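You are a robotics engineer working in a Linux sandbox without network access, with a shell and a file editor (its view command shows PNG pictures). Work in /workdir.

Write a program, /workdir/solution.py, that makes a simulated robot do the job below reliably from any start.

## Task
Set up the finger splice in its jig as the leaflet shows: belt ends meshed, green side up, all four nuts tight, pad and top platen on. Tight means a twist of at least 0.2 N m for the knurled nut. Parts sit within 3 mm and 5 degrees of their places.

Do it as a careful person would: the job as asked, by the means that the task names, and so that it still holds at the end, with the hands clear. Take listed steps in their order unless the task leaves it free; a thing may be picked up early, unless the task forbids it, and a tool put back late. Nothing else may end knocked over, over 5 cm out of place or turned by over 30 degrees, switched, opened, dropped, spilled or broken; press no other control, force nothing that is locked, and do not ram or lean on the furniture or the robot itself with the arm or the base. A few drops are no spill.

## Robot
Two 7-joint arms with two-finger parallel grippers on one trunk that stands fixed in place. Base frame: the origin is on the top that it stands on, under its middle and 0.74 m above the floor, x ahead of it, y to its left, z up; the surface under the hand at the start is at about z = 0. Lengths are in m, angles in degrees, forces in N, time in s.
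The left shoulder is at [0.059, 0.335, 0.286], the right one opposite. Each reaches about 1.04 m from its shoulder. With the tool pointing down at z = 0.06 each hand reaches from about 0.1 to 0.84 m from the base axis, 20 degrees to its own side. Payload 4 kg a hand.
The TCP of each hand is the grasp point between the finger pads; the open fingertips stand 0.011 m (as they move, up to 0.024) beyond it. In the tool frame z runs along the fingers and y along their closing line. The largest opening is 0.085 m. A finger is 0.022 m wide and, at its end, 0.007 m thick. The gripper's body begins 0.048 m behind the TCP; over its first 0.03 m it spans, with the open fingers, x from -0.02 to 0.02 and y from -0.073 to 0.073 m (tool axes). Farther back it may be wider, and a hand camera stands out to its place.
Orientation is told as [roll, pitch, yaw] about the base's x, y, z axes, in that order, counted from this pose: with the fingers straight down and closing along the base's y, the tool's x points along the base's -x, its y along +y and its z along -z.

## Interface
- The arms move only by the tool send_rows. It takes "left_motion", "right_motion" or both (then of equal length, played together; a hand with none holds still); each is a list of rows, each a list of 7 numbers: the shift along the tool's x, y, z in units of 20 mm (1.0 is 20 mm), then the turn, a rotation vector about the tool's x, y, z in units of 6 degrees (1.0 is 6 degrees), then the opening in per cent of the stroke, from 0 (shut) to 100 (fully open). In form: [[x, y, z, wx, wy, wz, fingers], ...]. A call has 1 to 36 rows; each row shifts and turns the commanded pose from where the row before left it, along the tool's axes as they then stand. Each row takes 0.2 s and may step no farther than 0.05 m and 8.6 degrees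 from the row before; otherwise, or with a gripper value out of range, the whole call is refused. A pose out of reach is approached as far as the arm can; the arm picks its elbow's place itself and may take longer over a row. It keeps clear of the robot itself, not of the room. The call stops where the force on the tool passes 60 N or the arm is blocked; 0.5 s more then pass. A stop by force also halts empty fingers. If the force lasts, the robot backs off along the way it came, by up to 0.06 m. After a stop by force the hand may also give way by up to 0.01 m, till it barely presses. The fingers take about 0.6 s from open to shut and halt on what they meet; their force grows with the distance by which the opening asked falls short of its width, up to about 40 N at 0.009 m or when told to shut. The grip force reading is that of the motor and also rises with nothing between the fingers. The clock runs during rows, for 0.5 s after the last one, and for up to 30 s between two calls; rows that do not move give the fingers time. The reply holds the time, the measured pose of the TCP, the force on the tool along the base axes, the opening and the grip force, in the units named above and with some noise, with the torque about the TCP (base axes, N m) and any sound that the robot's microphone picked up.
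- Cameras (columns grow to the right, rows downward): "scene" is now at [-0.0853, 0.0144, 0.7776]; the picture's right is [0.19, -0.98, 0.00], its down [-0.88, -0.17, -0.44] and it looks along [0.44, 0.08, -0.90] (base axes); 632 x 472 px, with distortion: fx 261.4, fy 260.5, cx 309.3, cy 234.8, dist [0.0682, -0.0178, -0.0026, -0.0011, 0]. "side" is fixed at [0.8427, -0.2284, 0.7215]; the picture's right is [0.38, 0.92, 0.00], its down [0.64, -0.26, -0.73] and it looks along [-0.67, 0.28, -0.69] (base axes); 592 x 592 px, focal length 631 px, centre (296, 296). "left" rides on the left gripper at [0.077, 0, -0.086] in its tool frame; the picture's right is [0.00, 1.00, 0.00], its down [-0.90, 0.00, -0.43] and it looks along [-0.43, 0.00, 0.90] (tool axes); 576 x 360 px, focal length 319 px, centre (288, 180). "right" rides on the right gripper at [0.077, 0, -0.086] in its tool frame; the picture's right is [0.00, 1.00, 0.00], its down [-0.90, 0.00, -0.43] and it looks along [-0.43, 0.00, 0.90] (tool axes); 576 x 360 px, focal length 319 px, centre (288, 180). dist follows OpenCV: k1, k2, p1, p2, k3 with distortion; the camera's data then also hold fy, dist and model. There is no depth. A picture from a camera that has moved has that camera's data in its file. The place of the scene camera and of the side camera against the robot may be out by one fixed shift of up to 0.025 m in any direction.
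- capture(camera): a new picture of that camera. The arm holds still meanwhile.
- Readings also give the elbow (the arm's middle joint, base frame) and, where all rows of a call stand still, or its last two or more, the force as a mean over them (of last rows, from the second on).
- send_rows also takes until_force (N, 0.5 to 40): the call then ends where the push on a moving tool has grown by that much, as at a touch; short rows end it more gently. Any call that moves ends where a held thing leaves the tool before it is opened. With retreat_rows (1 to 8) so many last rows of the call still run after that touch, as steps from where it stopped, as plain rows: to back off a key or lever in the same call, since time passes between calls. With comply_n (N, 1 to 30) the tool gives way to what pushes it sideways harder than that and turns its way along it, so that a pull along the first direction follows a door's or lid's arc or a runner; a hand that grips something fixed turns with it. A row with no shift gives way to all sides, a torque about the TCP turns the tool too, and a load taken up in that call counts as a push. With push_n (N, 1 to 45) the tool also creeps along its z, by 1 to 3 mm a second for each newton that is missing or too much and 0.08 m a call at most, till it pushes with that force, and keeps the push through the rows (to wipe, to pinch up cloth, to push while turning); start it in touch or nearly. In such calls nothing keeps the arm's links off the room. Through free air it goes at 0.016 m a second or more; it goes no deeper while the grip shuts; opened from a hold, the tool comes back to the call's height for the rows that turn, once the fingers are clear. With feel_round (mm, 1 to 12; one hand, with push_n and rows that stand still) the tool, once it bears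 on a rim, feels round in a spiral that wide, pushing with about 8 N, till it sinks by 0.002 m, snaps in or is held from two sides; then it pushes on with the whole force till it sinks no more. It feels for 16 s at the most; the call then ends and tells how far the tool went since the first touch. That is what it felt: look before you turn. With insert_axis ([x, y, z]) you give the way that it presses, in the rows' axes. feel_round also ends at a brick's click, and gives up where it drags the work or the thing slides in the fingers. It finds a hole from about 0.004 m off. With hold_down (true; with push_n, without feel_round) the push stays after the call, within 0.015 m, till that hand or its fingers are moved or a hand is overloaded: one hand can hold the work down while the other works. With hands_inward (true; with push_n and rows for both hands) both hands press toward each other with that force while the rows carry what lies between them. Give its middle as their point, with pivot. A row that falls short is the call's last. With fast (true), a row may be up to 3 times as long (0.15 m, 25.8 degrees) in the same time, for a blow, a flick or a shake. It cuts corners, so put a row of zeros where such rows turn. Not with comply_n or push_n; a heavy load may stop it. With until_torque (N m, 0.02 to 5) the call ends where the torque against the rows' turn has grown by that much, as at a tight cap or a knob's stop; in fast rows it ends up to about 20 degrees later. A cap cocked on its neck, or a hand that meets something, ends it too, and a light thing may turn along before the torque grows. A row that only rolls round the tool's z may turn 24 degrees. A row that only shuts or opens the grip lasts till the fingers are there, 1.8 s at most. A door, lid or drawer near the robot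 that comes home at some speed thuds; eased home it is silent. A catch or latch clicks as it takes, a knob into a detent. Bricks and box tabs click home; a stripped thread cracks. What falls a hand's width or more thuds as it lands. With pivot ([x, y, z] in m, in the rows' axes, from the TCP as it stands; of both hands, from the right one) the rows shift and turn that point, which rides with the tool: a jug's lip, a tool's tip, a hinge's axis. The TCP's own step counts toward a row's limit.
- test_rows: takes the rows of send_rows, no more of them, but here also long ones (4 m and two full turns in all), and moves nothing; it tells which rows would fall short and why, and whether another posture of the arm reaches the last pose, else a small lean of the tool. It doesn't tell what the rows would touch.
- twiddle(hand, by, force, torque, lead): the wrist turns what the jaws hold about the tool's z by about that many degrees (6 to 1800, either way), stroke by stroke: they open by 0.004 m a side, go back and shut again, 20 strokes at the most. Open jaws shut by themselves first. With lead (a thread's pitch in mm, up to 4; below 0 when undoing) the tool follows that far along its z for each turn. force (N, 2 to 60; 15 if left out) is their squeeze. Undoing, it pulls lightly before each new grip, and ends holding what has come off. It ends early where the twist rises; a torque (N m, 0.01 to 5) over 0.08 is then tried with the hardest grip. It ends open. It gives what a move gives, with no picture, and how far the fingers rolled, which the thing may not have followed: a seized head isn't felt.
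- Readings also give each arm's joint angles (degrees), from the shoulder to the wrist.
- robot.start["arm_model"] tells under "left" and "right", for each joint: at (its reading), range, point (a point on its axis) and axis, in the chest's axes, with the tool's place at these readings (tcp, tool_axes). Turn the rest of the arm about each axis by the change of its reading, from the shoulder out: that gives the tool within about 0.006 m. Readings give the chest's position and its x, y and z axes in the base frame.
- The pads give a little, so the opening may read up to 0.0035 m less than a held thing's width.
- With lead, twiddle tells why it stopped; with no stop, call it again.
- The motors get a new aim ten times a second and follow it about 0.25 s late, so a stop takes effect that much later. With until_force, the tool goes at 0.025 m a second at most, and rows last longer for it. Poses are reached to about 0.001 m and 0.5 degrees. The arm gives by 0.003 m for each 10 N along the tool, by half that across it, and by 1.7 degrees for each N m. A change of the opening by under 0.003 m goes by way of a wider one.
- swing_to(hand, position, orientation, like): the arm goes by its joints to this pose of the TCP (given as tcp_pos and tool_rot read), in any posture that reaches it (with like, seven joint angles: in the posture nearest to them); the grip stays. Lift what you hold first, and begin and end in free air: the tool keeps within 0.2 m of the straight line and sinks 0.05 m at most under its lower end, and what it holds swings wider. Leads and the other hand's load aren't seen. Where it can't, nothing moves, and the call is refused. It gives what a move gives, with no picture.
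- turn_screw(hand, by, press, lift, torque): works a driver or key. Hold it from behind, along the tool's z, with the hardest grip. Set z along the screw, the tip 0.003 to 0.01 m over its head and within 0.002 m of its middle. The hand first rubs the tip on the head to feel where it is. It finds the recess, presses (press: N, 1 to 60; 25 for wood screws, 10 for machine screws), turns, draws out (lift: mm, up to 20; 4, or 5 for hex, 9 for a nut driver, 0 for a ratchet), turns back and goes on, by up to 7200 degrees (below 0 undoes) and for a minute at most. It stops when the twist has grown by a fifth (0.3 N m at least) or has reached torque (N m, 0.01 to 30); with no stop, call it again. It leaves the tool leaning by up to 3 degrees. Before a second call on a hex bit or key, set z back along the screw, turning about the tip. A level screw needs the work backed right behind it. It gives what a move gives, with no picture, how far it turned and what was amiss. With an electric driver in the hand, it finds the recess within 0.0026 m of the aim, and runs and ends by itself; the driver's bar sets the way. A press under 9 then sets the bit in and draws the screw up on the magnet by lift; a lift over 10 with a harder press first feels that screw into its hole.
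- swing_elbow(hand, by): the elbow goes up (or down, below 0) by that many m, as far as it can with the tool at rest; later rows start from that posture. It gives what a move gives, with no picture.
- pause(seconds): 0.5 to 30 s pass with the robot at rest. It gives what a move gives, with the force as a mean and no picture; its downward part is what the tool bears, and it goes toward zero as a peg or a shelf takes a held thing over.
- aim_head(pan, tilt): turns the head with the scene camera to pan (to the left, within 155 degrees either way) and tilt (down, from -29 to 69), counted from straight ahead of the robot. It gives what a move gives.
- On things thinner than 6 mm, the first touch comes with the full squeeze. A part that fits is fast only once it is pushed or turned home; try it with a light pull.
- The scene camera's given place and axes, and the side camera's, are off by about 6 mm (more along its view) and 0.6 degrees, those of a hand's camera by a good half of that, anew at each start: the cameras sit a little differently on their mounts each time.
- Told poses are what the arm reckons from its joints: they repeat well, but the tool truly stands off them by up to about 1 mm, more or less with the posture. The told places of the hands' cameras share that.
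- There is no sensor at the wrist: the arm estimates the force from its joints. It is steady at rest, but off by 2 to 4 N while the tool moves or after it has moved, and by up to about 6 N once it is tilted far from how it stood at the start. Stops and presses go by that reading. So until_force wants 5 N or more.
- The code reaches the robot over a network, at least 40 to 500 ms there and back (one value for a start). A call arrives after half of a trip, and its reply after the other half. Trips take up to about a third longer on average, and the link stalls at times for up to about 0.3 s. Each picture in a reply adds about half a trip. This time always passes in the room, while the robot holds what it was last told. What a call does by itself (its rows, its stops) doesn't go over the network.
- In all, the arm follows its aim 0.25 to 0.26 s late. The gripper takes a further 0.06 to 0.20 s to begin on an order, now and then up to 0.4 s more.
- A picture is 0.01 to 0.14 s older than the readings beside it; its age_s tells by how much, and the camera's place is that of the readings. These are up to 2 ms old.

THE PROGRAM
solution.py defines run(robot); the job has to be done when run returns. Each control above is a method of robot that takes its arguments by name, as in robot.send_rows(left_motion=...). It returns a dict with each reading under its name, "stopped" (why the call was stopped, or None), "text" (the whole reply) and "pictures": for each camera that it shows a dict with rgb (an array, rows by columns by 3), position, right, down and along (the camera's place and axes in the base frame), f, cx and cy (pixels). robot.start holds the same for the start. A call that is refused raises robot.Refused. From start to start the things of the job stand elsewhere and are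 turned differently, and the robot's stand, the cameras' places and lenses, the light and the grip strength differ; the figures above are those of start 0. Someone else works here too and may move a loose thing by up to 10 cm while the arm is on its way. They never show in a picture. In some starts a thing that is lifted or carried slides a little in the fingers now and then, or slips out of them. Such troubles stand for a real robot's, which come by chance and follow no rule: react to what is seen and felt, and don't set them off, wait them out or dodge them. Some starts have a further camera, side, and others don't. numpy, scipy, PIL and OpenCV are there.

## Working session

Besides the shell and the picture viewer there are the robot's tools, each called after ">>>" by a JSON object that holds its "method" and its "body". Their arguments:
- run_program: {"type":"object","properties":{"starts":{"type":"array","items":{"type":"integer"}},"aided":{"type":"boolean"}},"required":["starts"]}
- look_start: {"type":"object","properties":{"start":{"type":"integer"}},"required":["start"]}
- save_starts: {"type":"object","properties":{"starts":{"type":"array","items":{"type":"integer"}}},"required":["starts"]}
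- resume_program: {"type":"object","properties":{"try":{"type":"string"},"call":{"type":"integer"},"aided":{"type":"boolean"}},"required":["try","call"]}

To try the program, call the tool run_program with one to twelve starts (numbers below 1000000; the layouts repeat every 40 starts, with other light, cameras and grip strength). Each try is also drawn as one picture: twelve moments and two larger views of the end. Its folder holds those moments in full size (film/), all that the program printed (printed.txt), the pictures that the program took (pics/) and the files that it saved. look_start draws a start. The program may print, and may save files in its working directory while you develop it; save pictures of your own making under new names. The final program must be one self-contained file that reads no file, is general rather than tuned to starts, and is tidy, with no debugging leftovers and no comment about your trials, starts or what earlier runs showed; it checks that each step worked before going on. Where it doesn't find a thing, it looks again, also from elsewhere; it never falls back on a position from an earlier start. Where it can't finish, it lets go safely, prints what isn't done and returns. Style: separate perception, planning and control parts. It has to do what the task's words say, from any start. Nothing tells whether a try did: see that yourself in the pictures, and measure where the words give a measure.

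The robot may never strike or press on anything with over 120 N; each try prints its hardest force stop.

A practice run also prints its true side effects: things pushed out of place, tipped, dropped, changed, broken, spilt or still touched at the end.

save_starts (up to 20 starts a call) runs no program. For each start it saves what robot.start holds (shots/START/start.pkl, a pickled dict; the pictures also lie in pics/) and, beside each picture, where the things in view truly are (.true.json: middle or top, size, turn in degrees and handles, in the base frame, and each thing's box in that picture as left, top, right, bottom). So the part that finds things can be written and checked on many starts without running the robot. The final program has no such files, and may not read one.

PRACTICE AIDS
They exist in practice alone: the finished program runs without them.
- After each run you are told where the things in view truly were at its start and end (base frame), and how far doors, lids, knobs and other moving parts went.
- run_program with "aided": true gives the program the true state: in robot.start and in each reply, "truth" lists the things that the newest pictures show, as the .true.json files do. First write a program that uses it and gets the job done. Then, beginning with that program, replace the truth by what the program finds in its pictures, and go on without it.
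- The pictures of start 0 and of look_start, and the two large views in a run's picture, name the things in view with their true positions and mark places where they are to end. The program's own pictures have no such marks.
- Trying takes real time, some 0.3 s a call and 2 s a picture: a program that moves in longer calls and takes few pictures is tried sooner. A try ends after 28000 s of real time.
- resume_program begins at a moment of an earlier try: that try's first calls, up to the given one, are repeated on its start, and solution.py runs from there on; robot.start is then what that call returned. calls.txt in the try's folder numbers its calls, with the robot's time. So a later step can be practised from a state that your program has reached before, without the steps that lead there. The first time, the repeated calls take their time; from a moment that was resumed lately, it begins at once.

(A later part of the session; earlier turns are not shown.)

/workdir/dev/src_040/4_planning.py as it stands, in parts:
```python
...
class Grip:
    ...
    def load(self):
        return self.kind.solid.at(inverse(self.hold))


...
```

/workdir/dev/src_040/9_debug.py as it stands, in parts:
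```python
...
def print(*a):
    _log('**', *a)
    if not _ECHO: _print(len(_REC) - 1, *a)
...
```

>>> {"method": "run_program", "body": {"starts": [2019,2020,2021,2022,2023,2024,2025,2026,2027,2028,2029,2030]}}

```text
start 2019: the program ran to its end; ended at 1121 s after 518 calls; force stops 0; side effects: none; picture: runs/041_start2019/film.png
truly, at the start (base frame, m): lower platen middle [0.339, -0.016, 0.005], turned -83.0 degrees; fingered belt end middle [0.87, 0.082, 0.017], turned 180.0 degrees; fingered belt end middle [0.87, 0.008, 0.017], turned 180.0 degrees; clamp bar middle [0.663, 0.223, 0.005], turned 168.0 degrees; clamp bar middle [0.183, -0.201, 0.005], turned 68.0 degrees; silicone pad middle [0.27, -0.04, 0.015], turned 180.0 degrees; top platen middle [0.483, -0.1, 0.019], turned 58.0 degrees; knurled nut middle [0.812, -0.072, 0.008], turned 126.0 degrees; knurled nut middle [0.736, -0.129, 0.008], turned -73.0 degrees; knurled nut middle [0.159, 0.05, 0.008], turned 97.0 degrees; knurled nut middle [0.262, 0.232, 0.008], turned 43.0 degrees; leaflet middle [0.605, -0.27, 0.133], turned 177.0 degrees
truly, at the end (base frame, m): lower platen middle [0.58, 0.029, 0.015], turned -180.0 degrees; fingered belt end middle [0.641, 0.03, 0.022], turned -180.0 degrees; fingered belt end middle [0.52, 0.03, 0.022], turned 0.0 degrees; clamp bar middle [0.658, 0.03, 0.03], turned -180.0 degrees; clamp bar middle [0.503, 0.029, 0.03], turned 0.0 degrees; silicone pad middle [0.58, 0.03, 0.027], turned 180.0 degrees; top platen middle [0.58, 0.03, 0.049], turned 180.0 degrees; knurled nut middle [0.502, -0.005, 0.043], turned -151.0 degrees; knurled nut middle [0.502, 0.065, 0.043], turned 105.0 degrees; knurled nut middle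 [0.658, 0.065, 0.043], turned -46.0 degrees; knurled nut middle [0.658, -0.005, 0.043], turned 101.0 degrees
Trying again: the nut is not between the fingers.
The splice is set up.

start 2020: the program ran to its end; ended at 1094 s after 464 calls; force stops 0; side effects: none; picture: runs/041_start2020/film.png
truly, at the start (base frame, m): lower platen middle [0.381, -0.275, 0.005], turned 30.0 degrees; fingered belt end middle [0.168, 0.22, 0.017], turned -90.0 degrees; fingered belt end middle [0.242, 0.22, 0.017], turned -90.0 degrees; clamp bar middle [0.399, 0.239, 0.005], turned -113.0 degrees; clamp bar middle [0.315, -0.552, 0.005], turned -112.0 degrees; silicone pad middle [0.29, -0.38, 0.015], turned -90.0 degrees; top platen middle [0.051, -0.181, 0.019], turned -17.0 degrees; knurled nut middle [0.289, 0.391, 0.008], turned -57.0 degrees; knurled nut middle [0.071, 0.147, 0.008], turned 43.0 degrees; knurled nut middle [0.309, -0.184, 0.008], turned 103.0 degrees; knurled nut middle [0.294, -0.275, 0.008], turned 129.0 degrees; leaflet middle [0.547, -0.048, 0.133], turned -93.0 degrees
truly, at the end (base frame, m): lower platen middle [0.22, -0.07, 0.015], turned 90.0 degrees; fingered belt end middle [0.22, -0.129, 0.022], turned 90.0 degrees; fingered belt end middle [0.22, -0.01, 0.022], turned -90.0 degrees; clamp bar middle [0.221, 0.007, 0.03], turned -90.0 degrees; clamp bar middle [0.22, -0.148, 0.03], turned -91.0 degrees; silicone pad middle [0.22, -0.07, 0.027], turned -90.0 degrees; top platen middle [0.22, -0.07, 0.049], turned -90.0 degrees; knurled nut middle [0.255, -0.148, 0.043], turned 46.0 degrees; knurled nut middle [0.255, 0.008, 0.043], turned 116.0 degrees; knurled nut middle [0.185, 0.008, 0.043], turned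 -87.0 degrees; knurled nut middle [0.185, -0.148, 0.043], turned -137.0 degrees
The splice is set up.

start 2021: the program ran to its end; ended at 1050 s after 470 calls; force stops 0; side effects: none; picture: runs/041_start2021/film.png
truly, at the start (base frame, m): lower platen middle [0.234, -0.175, 0.005], turned -5.0 degrees; fingered belt end middle [0.268, 0.32, 0.017], turned -90.0 degrees; fingered belt end middle [0.342, 0.32, 0.017], turned -90.0 degrees; clamp bar middle [0.165, 0.123, 0.005], turned 151.0 degrees; clamp bar middle [0.191, -0.285, 0.005], turned 142.0 degrees; silicone pad middle [0.389, -0.279, 0.015], turned -87.0 degrees; top platen middle [0.358, -0.2, 0.019], turned 82.0 degrees; knurled nut middle [0.42, 0.156, 0.008], turned -117.0 degrees; knurled nut middle [0.564, 0.247, 0.008], turned -80.0 degrees; knurled nut middle [0.236, 0.003, 0.008], turned 77.0 degrees; knurled nut middle [0.272, -0.329, 0.008], turned 6.0 degrees; leaflet middle [0.598, -0.043, 0.133], turned -102.0 degrees
truly, at the end (base frame, m): lower platen middle [0.32, 0.03, 0.015], turned 90.0 degrees; fingered belt end middle [0.32, -0.03, 0.022], turned 90.0 degrees; fingered belt end middle [0.32, 0.091, 0.022], turned -90.0 degrees; clamp bar middle [0.321, 0.108, 0.03], turned 90.0 degrees; clamp bar middle [0.321, -0.048, 0.03], turned 90.0 degrees; silicone pad middle [0.32, 0.03, 0.027], turned -90.0 degrees; top platen middle [0.32, 0.03, 0.049], turned 90.0 degrees; knurled nut middle [0.355, 0.108, 0.043], turned -17.0 degrees; knurled nut middle [0.285, -0.048, 0.043], turned -75.0 degrees; knurled nut middle [0.285, 0.108, 0.043], turned -173.0 degrees; knurled nut middle [0.355, -0.048, 0.043], turned 148.0 degrees
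Trying again: the lower platen slipped out of the left hand.
Trying again: the belt end slipped out of the right hand.
The splice is set up.

start 2022: the program ran to its end; ended at 1028 s after 474 calls; force stops 0; side effects: none; picture: runs/041_start2022/film.png
truly, at the start (base frame, m): lower platen middle [0.128, -0.092, 0.005], turned 103.0 degrees; fingered belt end middle [0.283, 0.32, 0.017], turned -90.0 degrees; fingered belt end middle [0.342, 0.32, 0.017], turned -90.0 degrees; clamp bar middle [0.437, 0.113, 0.005], turned -139.0 degrees; clamp bar middle [0.359, -0.418, 0.005], turned 167.0 degrees; silicone pad middle [0.39, -0.28, 0.015], turned -90.0 degrees; top platen middle [0.428, -0.041, 0.019], turned -7.0 degrees; knurled nut middle [0.126, 0.096, 0.008], turned -116.0 degrees; knurled nut middle [0.199, 0.179, 0.008], turned -40.0 degrees; knurled nut middle [0.132, -0.244, 0.008], turned 56.0 degrees; knurled nut middle [0.141, -0.002, 0.008], turned -77.0 degrees; leaflet middle [0.616, 0.106, 0.133], turned -88.0 degrees
truly, at the end (base frame, m): lower platen middle [0.32, 0.03, 0.015], turned 90.0 degrees; fingered belt end middle [0.32, -0.03, 0.022], turned 90.0 degrees; fingered belt end middle [0.32, 0.091, 0.022], turned -90.0 degrees; clamp bar middle [0.32, 0.108, 0.03], turned -90.0 degrees; clamp bar middle [0.32, -0.047, 0.03], turned 90.0 degrees; silicone pad middle [0.32, 0.03, 0.027], turned -90.0 degrees; top platen middle [0.32, 0.03, 0.049], turned -90.0 degrees; knurled nut middle [0.355, 0.108, 0.043], turned -41.0 degrees; knurled nut middle [0.285, -0.048, 0.043], turned 47.0 degrees; knurled nut middle [0.355, -0.048, 0.043], turned 134.0 degrees; knurled nut middle [0.285, 0.108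, 0.043], turned 66.0 degrees
The splice is set up.

start 2023: the program ran to its end; ended at 1268 s after 494 calls; force stops 0; side effects: none; picture: runs/041_start2023/film.png
truly, at the start (base frame, m): lower platen middle [0.103, -0.122, 0.005], turned -3.0 degrees; fingered belt end middle [0.168, 0.22, 0.017], turned -90.0 degrees; fingered belt end middle [0.242, 0.22, 0.017], turned -90.0 degrees; clamp bar middle [0.345, 0.006, 0.005], turned -39.0 degrees; clamp bar middle [0.444, -0.373, 0.005], turned 51.0 degrees; silicone pad middle [0.29, -0.38, 0.015], turned -90.0 degrees; top platen middle [0.446, -0.549, 0.019], turned -68.0 degrees; knurled nut middle [0.111, 0.124, 0.008], turned 5.0 degrees; knurled nut middle [0.34, 0.102, 0.008], turned 46.0 degrees; knurled nut middle [0.305, -0.194, 0.008], turned 74.0 degrees; knurled nut middle [0.224, -0.491, 0.008], turned 140.0 degrees; leaflet middle [0.511, -0.011, 0.133], turned -88.0 degrees
truly, at the end (base frame, m): lower platen middle [0.22, -0.07, 0.015], turned 90.0 degrees; fingered belt end middle [0.22, -0.131, 0.022], turned 90.0 degrees; fingered belt end middle [0.22, -0.01, 0.022], turned -90.0 degrees; clamp bar middle [0.22, 0.007, 0.03], turned -90.0 degrees; clamp bar middle [0.22, -0.148, 0.03], turned 89.0 degrees; silicone pad middle [0.22, -0.07, 0.027], turned -90.0 degrees; top platen middle [0.22, -0.07, 0.049], turned -89.0 degrees; knurled nut middle [0.255, 0.008, 0.043], turned 73.0 degrees; knurled nut middle [0.185, 0.008, 0.043], turned -161.0 degrees; knurled nut middle [0.185, -0.148, 0.043], turned 166.0 degrees; knurled nut middle [0.255, -0.148, 0.043], turned -115.0 degrees
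The splice is set up.

start 2024: the program ran to its end; ended at 1202 s after 559 calls; force stops 0; side effects: none; picture: runs/041_start2024/film.png
truly, at the start (base frame, m): lower platen middle [0.193, -0.27, 0.005], turned 67.0 degrees; fingered belt end middle [0.268, 0.22, 0.017], turned -90.0 degrees; fingered belt end middle [0.342, 0.22, 0.017], turned -90.0 degrees; clamp bar middle [0.46, 0.404, 0.005], turned -20.0 degrees; clamp bar middle [0.218, -0.523, 0.005], turned 141.0 degrees; silicone pad middle [0.39, -0.38, 0.015], turned -90.0 degrees; top platen middle [0.436, -0.11, 0.019], turned 12.0 degrees; knurled nut middle [0.088, 0.047, 0.008], turned -115.0 degrees; knurled nut middle [0.524, 0.254, 0.008], turned 158.0 degrees; knurled nut middle [0.217, -0.118, 0.008], turned 122.0 degrees; knurled nut middle [0.447, -0.518, 0.008], turned 163.0 degrees; leaflet middle [0.606, -0.122, 0.133], turned -87.0 degrees
truly, at the end (base frame, m): lower platen middle [0.32, -0.07, 0.015], turned 90.0 degrees; fingered belt end middle [0.32, -0.13, 0.022], turned 90.0 degrees; fingered belt end middle [0.32, -0.009, 0.022], turned -90.0 degrees; clamp bar middle [0.32, 0.007, 0.03], turned -90.0 degrees; clamp bar middle [0.32, -0.147, 0.03], turned -90.0 degrees; silicone pad middle [0.32, -0.07, 0.027], turned -90.0 degrees; top platen middle [0.32, -0.07, 0.049], turned -90.0 degrees; knurled nut middle [0.355, -0.148, 0.043], turned 62.0 degrees; knurled nut middle [0.285, -0.148, 0.043], turned -150.0 degrees; knurled nut middle [0.355, 0.008, 0.043], turned -109.0 degrees; knurled nut middle [0.285, 0.008, 0.043], turned 5.0 degrees
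The splice is set up.

start 2025: the program ran to its end; ended at 1055 s after 442 calls; force stops 0; side effects: none; picture: runs/041_start2025/film.png
truly, at the start (base frame, m): lower platen middle [0.446, -0.116, 0.005], turned -42.0 degrees; fingered belt end middle [0.268, 0.17, 0.017], turned -90.0 degrees; fingered belt end middle [0.342, 0.17, 0.017], turned -90.0 degrees; clamp bar middle [0.493, 0.192, 0.005], turned -147.0 degrees; clamp bar middle [0.354, -0.346, 0.005], turned -124.0 degrees; silicone pad middle [0.39, -0.43, 0.015], turned -90.0 degrees; top platen middle [0.187, -0.119, 0.019], turned 176.0 degrees; knurled nut middle [0.423, 0.012, 0.008], turned -85.0 degrees; knurled nut middle [0.481, 0.013, 0.008], turned -51.0 degrees; knurled nut middle [0.329, -0.539, 0.008], turned -23.0 degrees; knurled nut middle [0.273, -0.455, 0.008], turned -122.0 degrees; leaflet middle [0.624, -0.1, 0.133], turned -89.0 degrees
truly, at the end (base frame, m): lower platen middle [0.32, -0.12, 0.015], turned -90.0 degrees; fingered belt end middle [0.32, -0.059, 0.022], turned -90.0 degrees; fingered belt end middle [0.32, -0.18, 0.022], turned 90.0 degrees; clamp bar middle [0.32, -0.198, 0.03], turned 90.0 degrees; clamp bar middle [0.32, -0.042, 0.03], turned -90.0 degrees; silicone pad middle [0.32, -0.12, 0.027], turned -90.0 degrees; top platen middle [0.32, -0.12, 0.049], turned 89.0 degrees; knurled nut middle [0.285, -0.042, 0.043], turned 64.0 degrees; knurled nut middle [0.355, -0.042, 0.043], turned -37.0 degrees; knurled nut middle [0.285, -0.198, 0.043], turned 149.0 degrees; knurled nut middle [0.355, -0.198, 0.043], turned 67.0 degrees
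The splice is set up.

start 2026: the program ran to its end; ended at 1626 s after 760 calls; force stops 0; side effects: none; picture: runs/041_start2026/film.png
truly, at the start (base frame, m): lower platen middle [0.192, -0.01, 0.005], turned 120.0 degrees; fingered belt end middle [0.268, 0.37, 0.017], turned -90.0 degrees; fingered belt end middle [0.342, 0.37, 0.017], turned -90.0 degrees; clamp bar middle [0.138, 0.126, 0.005], turned 44.0 degrees; clamp bar middle [0.43, -0.053, 0.005], turned -172.0 degrees; silicone pad middle [0.39, -0.23, 0.015], turned -90.0 degrees; top platen middle [0.296, -0.446, 0.019], turned 45.0 degrees; knurled nut middle [0.407, 0.498, 0.008], turned 48.0 degrees; knurled nut middle [0.318, 0.542, 0.008], turned 57.0 degrees; knurled nut middle [0.384, -0.146, 0.008], turned -162.0 degrees; knurled nut middle [0.267, -0.295, 0.008], turned -94.0 degrees; leaflet middle [0.642, 0.1, 0.133], turned -89.0 degrees; green belting coil middle [0.635, 0.6, 0.02], turned -60.0 degrees
truly, at the end (base frame, m): lower platen middle [0.32, 0.08, 0.015], turned 90.0 degrees; fingered belt end middle [0.32, 0.02, 0.022], turned 90.0 degrees; fingered belt end middle [0.32, 0.141, 0.022], turned -90.0 degrees; clamp bar middle [0.32, 0.002, 0.03], turned -90.0 degrees; clamp bar middle [0.321, 0.158, 0.03], turned -90.0 degrees; silicone pad middle [0.321, 0.08, 0.027], turned -90.0 degrees; top platen middle [0.32, 0.08, 0.049], turned -91.0 degrees; knurled nut middle [0.285, 0.002, 0.043], turned 80.0 degrees; knurled nut middle [0.355, 0.158, 0.043], turned 78.0 degrees; knurled nut middle [0.285, 0.158, 0.043], turned 7.0 degrees; knurled nut middle [0.355, 0.002, 0.043], turned 34.0 degrees
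Trying again: the lower platen slipped out of the left hand.
Trying again: the nut slipped out of the left hand.
The splice is set up.

start 2027: the program ran to its end; ended at 1321 s after 593 calls; force stops 0; side effects: none; picture: runs/041_start2027/film.png
truly, at the start (base frame, m): lower platen middle [0.252, -0.32, 0.005], turned -67.0 degrees; fingered belt end middle [0.268, 0.32, 0.017], turned -90.0 degrees; fingered belt end middle [0.342, 0.32, 0.017], turned -90.0 degrees; clamp bar middle [0.266, 0.235, 0.005], turned 102.0 degrees; clamp bar middle [0.429, -0.068, 0.005], turned -71.0 degrees; silicone pad middle [0.389, -0.277, 0.015], turned -87.0 degrees; top platen middle [0.44, 0.144, 0.019], turned 32.0 degrees; knurled nut middle [0.486, 0.388, 0.008], turned 19.0 degrees; knurled nut middle [0.33, 0.475, 0.008], turned 125.0 degrees; knurled nut middle [0.215, 0.027, 0.008], turned -30.0 degrees; knurled nut middle [0.252, -0.42, 0.008], turned 147.0 degrees; leaflet middle [0.625, 0.061, 0.133], turned -82.0 degrees
truly, at the end (base frame, m): lower platen middle [0.32, 0.03, 0.015], turned -90.0 degrees; fingered belt end middle [0.32, -0.029, 0.022], turned 90.0 degrees; fingered belt end middle [0.32, 0.091, 0.022], turned -90.0 degrees; clamp bar middle [0.32, -0.047, 0.03], turned 90.0 degrees; clamp bar middle [0.321, 0.107, 0.03], turned -90.0 degrees; silicone pad middle [0.32, 0.03, 0.027], turned -90.0 degrees; top platen middle [0.32, 0.03, 0.049], turned 90.0 degrees; knurled nut middle [0.285, -0.048, 0.043], turned 64.0 degrees; knurled nut middle [0.355, 0.108, 0.043], turned 153.0 degrees; knurled nut middle [0.285, 0.108, 0.043], turned 127.0 degrees; knurled nut middle [0.355, -0.048, 0.043],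 turned -63.0 degrees
Trying again: the nut slipped out of the left hand.
The splice is set up.

start 2028: the program ran to its end; ended at 1674 s after 723 calls; force stops 0; side effects: none; picture: runs/041_start2028/film.png
truly, at the start (base frame, m): lower platen middle [0.122, -0.027, 0.005], turned 105.0 degrees; fingered belt end middle [0.268, 0.42, 0.017], turned -90.0 degrees; fingered belt end middle [0.342, 0.42, 0.017], turned -90.0 degrees; clamp bar middle [0.441, 0.279, 0.005], turned -164.0 degrees; clamp bar middle [0.154, -0.29, 0.005], turned -9.0 degrees; silicone pad middle [0.39, -0.18, 0.015], turned -90.0 degrees; top platen middle [0.385, -0.357, 0.019], turned -180.0 degrees; knurled nut middle [0.127, 0.242, 0.008], turned 79.0 degrees; knurled nut middle [0.392, 0.578, 0.008], turned 93.0 degrees; knurled nut middle [0.532, -0.13, 0.008], turned 149.0 degrees; knurled nut middle [0.377, -0.089, 0.008], turned -179.0 degrees; leaflet middle [0.622, 0.264, 0.133], turned -91.0 degrees
truly, at the end (base frame, m): lower platen middle [0.32, 0.13, 0.015], turned 90.0 degrees; fingered belt end middle [0.32, 0.07, 0.022], turned 90.0 degrees; fingered belt end middle [0.32, 0.191, 0.022], turned -90.0 degrees; clamp bar middle [0.321, 0.207, 0.03], turned 90.0 degrees; clamp bar middle [0.319, 0.052, 0.03], turned 90.0 degrees; silicone pad middle [0.321, 0.13, 0.027], turned -90.0 degrees; top platen middle [0.32, 0.13, 0.049], turned -90.0 degrees; knurled nut middle [0.355, 0.052, 0.043], turned -174.0 degrees; knurled nut middle [0.285, 0.052, 0.043], turned -93.0 degrees; knurled nut middle [0.355, 0.208, 0.043], turned -70.0 degrees; knurled nut middle [0.285, 0.208, 0.043], turned -16.0 degrees
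Trying again: the clamp bar slipped out of the left hand.
Trying again: the clamp bar slipped out of the left hand.
Trying again: the nut slipped out of the left hand.
Trying again: the nut slipped out of the left hand.
Trying again: the nut slipped out of the left hand.
Trying again: the nut slipped out of the left hand.
Trying again: the top platen slipped out of the right hand.
Trying again: the top platen slipped out of the right hand.
The splice is set up.

start 2029: the program ran to its end; ended at 1295 s after 574 calls; force stops 0; side effects: none; picture: runs/041_start2029/film.png
truly, at the start (base frame, m): lower platen middle [0.298, -0.448, 0.005], turned -72.0 degrees; fingered belt end middle [0.268, 0.32, 0.017], turned -90.0 degrees; fingered belt end middle [0.342, 0.32, 0.017], turned -90.0 degrees; clamp bar middle [0.473, 0.187, 0.005], turned -121.0 degrees; clamp bar middle [0.415, -0.392, 0.005], turned -177.0 degrees; silicone pad middle [0.39, -0.28, 0.015], turned -90.0 degrees; top platen middle [0.146, -0.229, 0.019], turned 57.0 degrees; knurled nut middle [0.437, 0.492, 0.008], turned 141.0 degrees; knurled nut middle [0.429, 0.09, 0.008], turned -6.0 degrees; knurled nut middle [0.418, 0.006, 0.008], turned -42.0 degrees; knurled nut middle [0.218, 0.045, 0.008], turned 106.0 degrees; leaflet middle [0.642, 0.035, 0.133], turned -89.0 degrees
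truly, at the end (base frame, m): lower platen middle [0.321, 0.03, 0.015], turned -90.0 degrees; fingered belt end middle [0.32, 0.091, 0.022], turned -90.0 degrees; fingered belt end middle [0.32, -0.03, 0.022], turned 90.0 degrees; clamp bar middle [0.32, 0.108, 0.03], turned -90.0 degrees; clamp bar middle [0.321, -0.047, 0.03], turned -90.0 degrees; silicone pad middle [0.32, 0.03, 0.027], turned -90.0 degrees; top platen middle [0.32, 0.03, 0.049], turned 90.0 degrees; knurled nut middle [0.355, -0.048, 0.043], turned 148.0 degrees; knurled nut middle [0.285, 0.108, 0.043], turned 160.0 degrees; knurled nut middle [0.285, -0.048, 0.043], turned 70.0 degrees; knurled nut middle [0.355, 0.108, 0.043], turned -129.0 degrees
The splice is set up.

start 2030: the program ran to its end; ended at 1458 s after 565 calls; force stops 0; side effects: none; picture: runs/041_start2030/film.png
truly, at the start (base frame, m): lower platen middle [0.317, -0.557, 0.005], turned 83.0 degrees; fingered belt end middle [0.268, 0.22, 0.017], turned -90.0 degrees; fingered belt end middle [0.342, 0.22, 0.017], turned -90.0 degrees; clamp bar middle [0.51, 0.257, 0.005], turned -143.0 degrees; clamp bar middle [0.384, -0.463, 0.005], turned -131.0 degrees; silicone pad middle [0.39, -0.38, 0.015], turned -90.0 degrees; top platen middle [0.193, -0.443, 0.019], turned -126.0 degrees; knurled nut middle [0.199, -0.064, 0.008], turned -137.0 degrees; knurled nut middle [0.323, 0.35, 0.008], turned -11.0 degrees; knurled nut middle [0.385, -0.3, 0.008], turned 77.0 degrees; knurled nut middle [0.148, -0.165, 0.008], turned 44.0 degrees; leaflet middle [0.567, -0.075, 0.133], turned -100.0 degrees
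truly, at the end (base frame, m): lower platen middle [0.32, -0.07, 0.015], turned 90.0 degrees; fingered belt end middle [0.32, -0.009, 0.022], turned -90.0 degrees; fingered belt end middle [0.32, -0.13, 0.022], turned 90.0 degrees; clamp bar middle [0.32, -0.148, 0.03], turned -90.0 degrees; clamp bar middle [0.321, 0.009, 0.03], turned -90.0 degrees; silicone pad middle [0.32, -0.07, 0.027], turned -90.0 degrees; top platen middle [0.32, -0.07, 0.049], turned 90.0 degrees; knurled nut middle [0.285, 0.008, 0.043], turned -12.0 degrees; knurled nut middle [0.285, -0.148, 0.043], turned 46.0 degrees; knurled nut middle [0.355, -0.148, 0.043], turned -112.0 degrees; knurled nut middle [0.355, 0.008, 0.043], turned -171.0 degrees
The splice is set up.
```

View /workdir/runs/041_start2028/film.png

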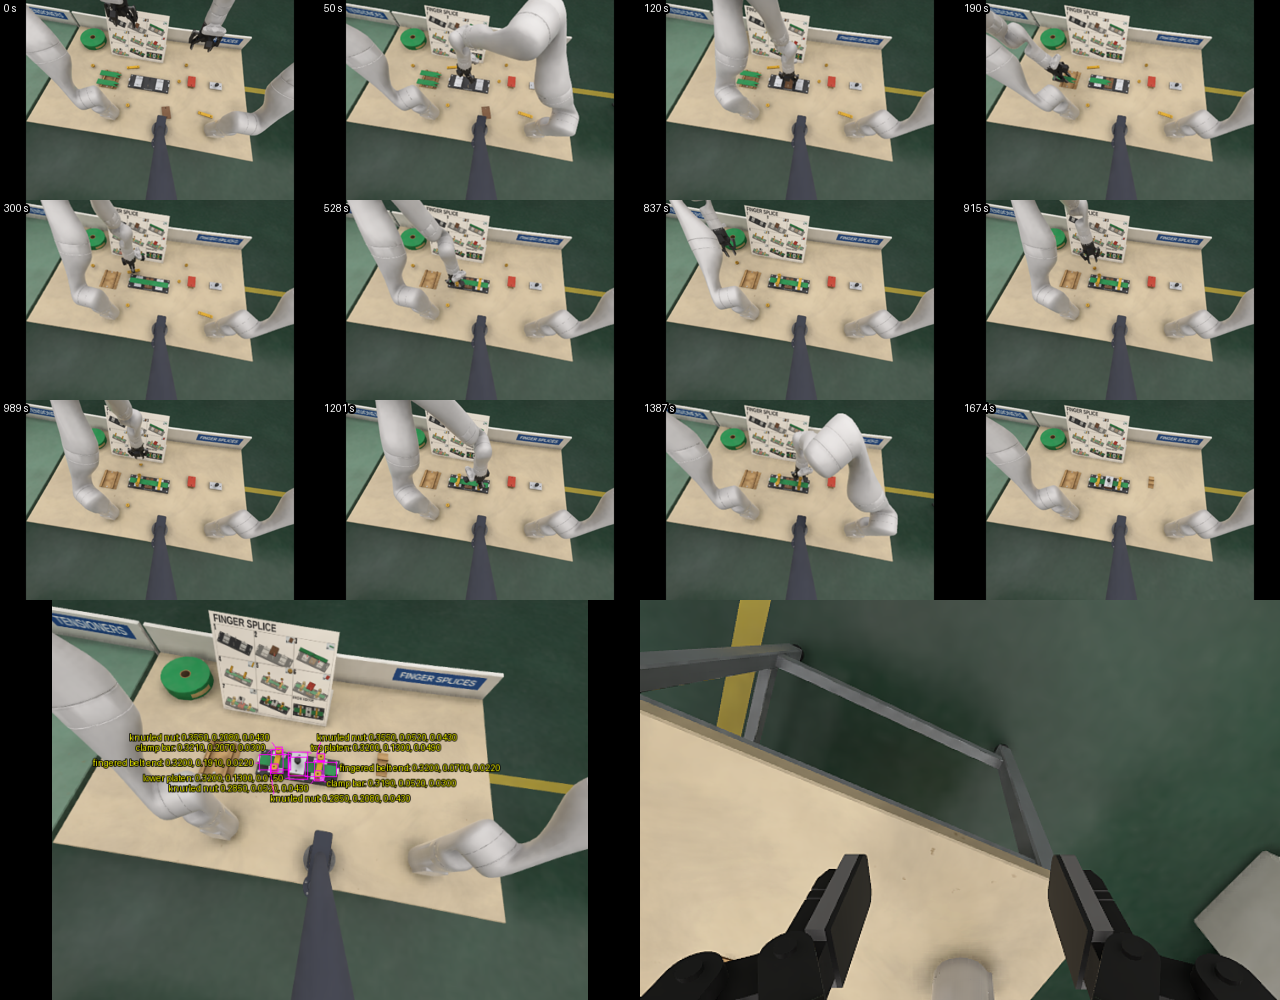

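```bash
cd /workdir/runs; ls 041_start2019 041_start2019/film; ls 041_start2019/pics | tail -8; tail -12 041_start2019/calls.txt | cut -c1-220; cmp /workdir/solution.py /workdir/dev/final_041.py && echo same
```

```text
041_start2019:
calls.txt
film
film.png
pics
printed.txt
solution.py

041_start2019/film:
00_0s.png
01_44s.png
02_72s.png
03_112s.png
04_143s.png
05_199s.png
06_251s.png
07_418s.png
08_594s.png
09_791s.png
10_994s.png
11_1121s.png
549_right.json
549_right.png
552_right.json
552_right.png
556_right.json
556_right.png
562_right.json
562_right.png
507 1102.8 s send_rows
508 1102.9 s capture
509 1104.0 s send_rows
510 1105.1 s send_rows
511 1108.7 s send_rows
512 1110.5 s send_rows
513 1111.5 s send_rows
514 1111.6 s capture
515 1111.8 s test_rows
516 1114.2 s send_rows
517 1119.9 s send_rows
518 1120.9 s send_rows
same
```

```bash
cd /workdir/runs; python3 - <<'P'
import glob,cv2,numpy as np,json
tiles=[]
for s in range(2019,2031):
    d=f'041_start{s}'
    f=sorted(glob.glob(d+'/pics/*_left.png')+glob.glob(d+'/pics/*_right.png'),key=lambda p:int(p.split('/')[-1].split('_')[0]))[-1]
    im=cv2.imread(f); im=cv2.resize(im,(480,300),interpolation=cv2.INTER_AREA)
    cv2.putText(im,str(s),(5,22),0,0.7,(255,0,255),2); tiles.append(im)
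cv2.imwrite('/tmp/end.png',np.vstack([np.hstack(tiles[i:i+3]) for i in range(0,12,3)]))
tiles=[]
for s in range(2019,2031):
    d=f'041_start{s}'
    f=sorted(glob.glob(d+'/film/*.png'))[-1]
    im=cv2.imread(f); im=cv2.resize(im,(480,360),interpolation=cv2.INTER_AREA)
    cv2.putText(im,str(s),(5,22),0,0.7,(255,0,255),2); tiles.append(im)
cv2.imwrite('/tmp/end2.png',np.vstack([np.hstack(tiles[i:i+4]) for i in range(0,12,4)]))
P
grep -n -E "NUT_FRICTION|NUT_STIFFNESS" /workdir/solution.py; grep -n -A22 "def wrench" /workdir/solution.py
```

```text
282:NUT_FRICTION = 9 * MM               # the twist at which the fingers slip on a nut, for each newton of grip
283:NUT_STIFFNESS = 0.01 / DEG          # by how much a seated nut's twist grows as it turns
2251:            if len(gains) > 1 and NUT_FRICTION * force + NUT_STIFFNESS * sum(gains[1:]) > AMPLE_TWIST:
1721:    def wrench(self, nut, angle):
1722-        """Gives a nut one stroke clockwise with the hardest grip, and goes back open. Gives the grip's force."""
1723-        self.set_jaws(0.0)
1724-        force = self.grip_force
1725-        if abs(self.width - NUT.width) > 2 * MM:
1726-            raise Trouble('the fingers did not shut on the nut')
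1727-        self.go(orbit(self.tool, nut, -angle, PITCH))
1728-        self.set_jaws(NUT.width + 13 * MM)
1729-        self.go(orbit(self.tool, nut, angle))
1730-        return force
1731-
1732-
1733-# ======================================================================================================
1734-# The job
1735-# ======================================================================================================
1736-
1737-AMPLE_TWIST = 0.26                  # the 0.2 N m of a tight nut, and a margin
1738-STROKE = 8.6 * KNURL_TOOTH          # not whole teeth, so that the knurl shows whether the nut has followed
1739-SNUG_GAP = 0.8 * MM                 # left under a bar's first nut, so that the bar stays level for the second
1740-SEATED_GAP = 2.5 * MM               # the most that a picture shows under a nut that is down
1741-NUDGES = np.array([(0, 0), (0, 0), (0, 0.5), (0, -0.5), (0.6, 0), (-0.6, 0), (0, 1), (0, -1)]) * MM
1742-TRIES_PER_SEAT = 15
1743-# Where to look for a part that is hidden: distance and direction from the shoulder, outward in degrees.
```

View /tmp/end.png

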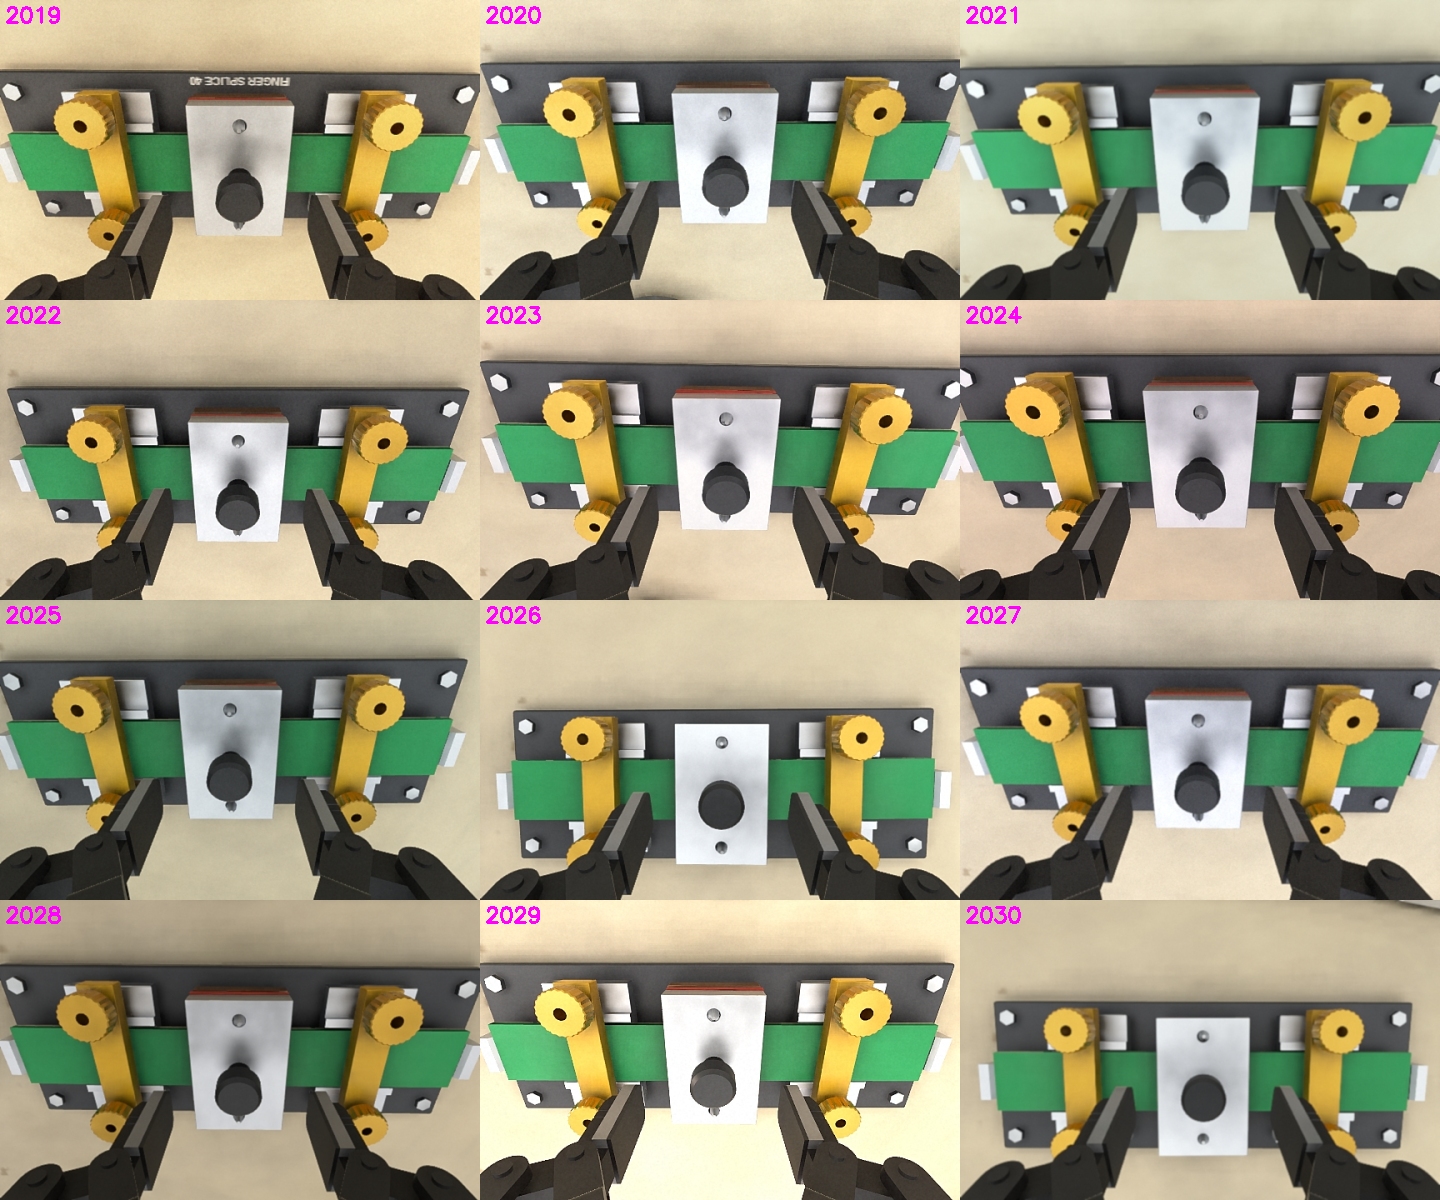

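```bash
cd /workdir/runs; python3 - <<'P'
import glob,cv2,numpy as np,json,re
tiles=[]
for s in range(2019,2031):
    d=f'041_start{s}'
    fs=sorted(glob.glob(d+'/pics/*_left.png')+glob.glob(d+'/pics/*_right.png'),key=lambda p:int(p.split('/')[-1].split('_')[0]))
    jig={2019:(.58,.03),2020:(.22,-.07),2021:(.32,.03),2022:(.32,.03),2023:(.22,-.07),2024:(.32,-.07),2025:(.32,-.12),2026:(.32,.08),2027:(.32,.03),2028:(.32,.13),2029:(.32,.03),2030:(.32,-.07)}[s]
    best=None
    for k,f in enumerate(fs):
        j=json.load(open(f[:-4]+'.json'))
        p=np.array([*jig,0.024])-j['position']; z=p@j['along']
        if z<0.03: continue
        u=j['cx']+j['f']*(p@j['right'])/z; v=j['cy']+j['f']*(p@j['down'])/z
        r=int(j['f']*0.04/z)
        if not (r<u<576-r and r<v<360-r): continue
        im=cv2.imread(f)[int(v)-r:int(v)+r,int(u)-r:int(u)+r]
        c=im[r//2:-r//2,r//2:-r//2].astype(int); g=((c[...,1]>c[...,2]+25)&(c[...,1]>c[...,0]+10)).mean()
        if g>0.8 and (best is None or r*(1+k/len(fs))>best[0]): best=(r*(1+k/len(fs)),im,f)
    im=cv2.resize(best[1],(330,330),interpolation=cv2.INTER_CUBIC) if best else np.zeros((330,330,3),np.uint8)
    cv2.putText(im,str(s),(5,22),0,0.7,(255,0,255),2); tiles.append(im); print(best and best[2],len(fs))
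cv2.imwrite('/tmp/mesh.png',np.vstack([np.hstack(tiles[i:i+4]) for i in range(0,12,4)]))
P
```

```text
041_start2019/pics/489_right.png 108
041_start2020/pics/453_left.png 104
041_start2021/pics/450_left.png 108
041_start2022/pics/459_right.png 105
041_start2023/pics/485_left.png 106
041_start2024/pics/542_left.png 120
041_start2025/pics/380_right.png 100
041_start2026/pics/677_left.png 157
041_start2027/pics/549_left.png 126
041_start2028/pics/639_right.png 148
041_start2029/pics/549_right.png 122
041_start2030/pics/550_left.png 121
```

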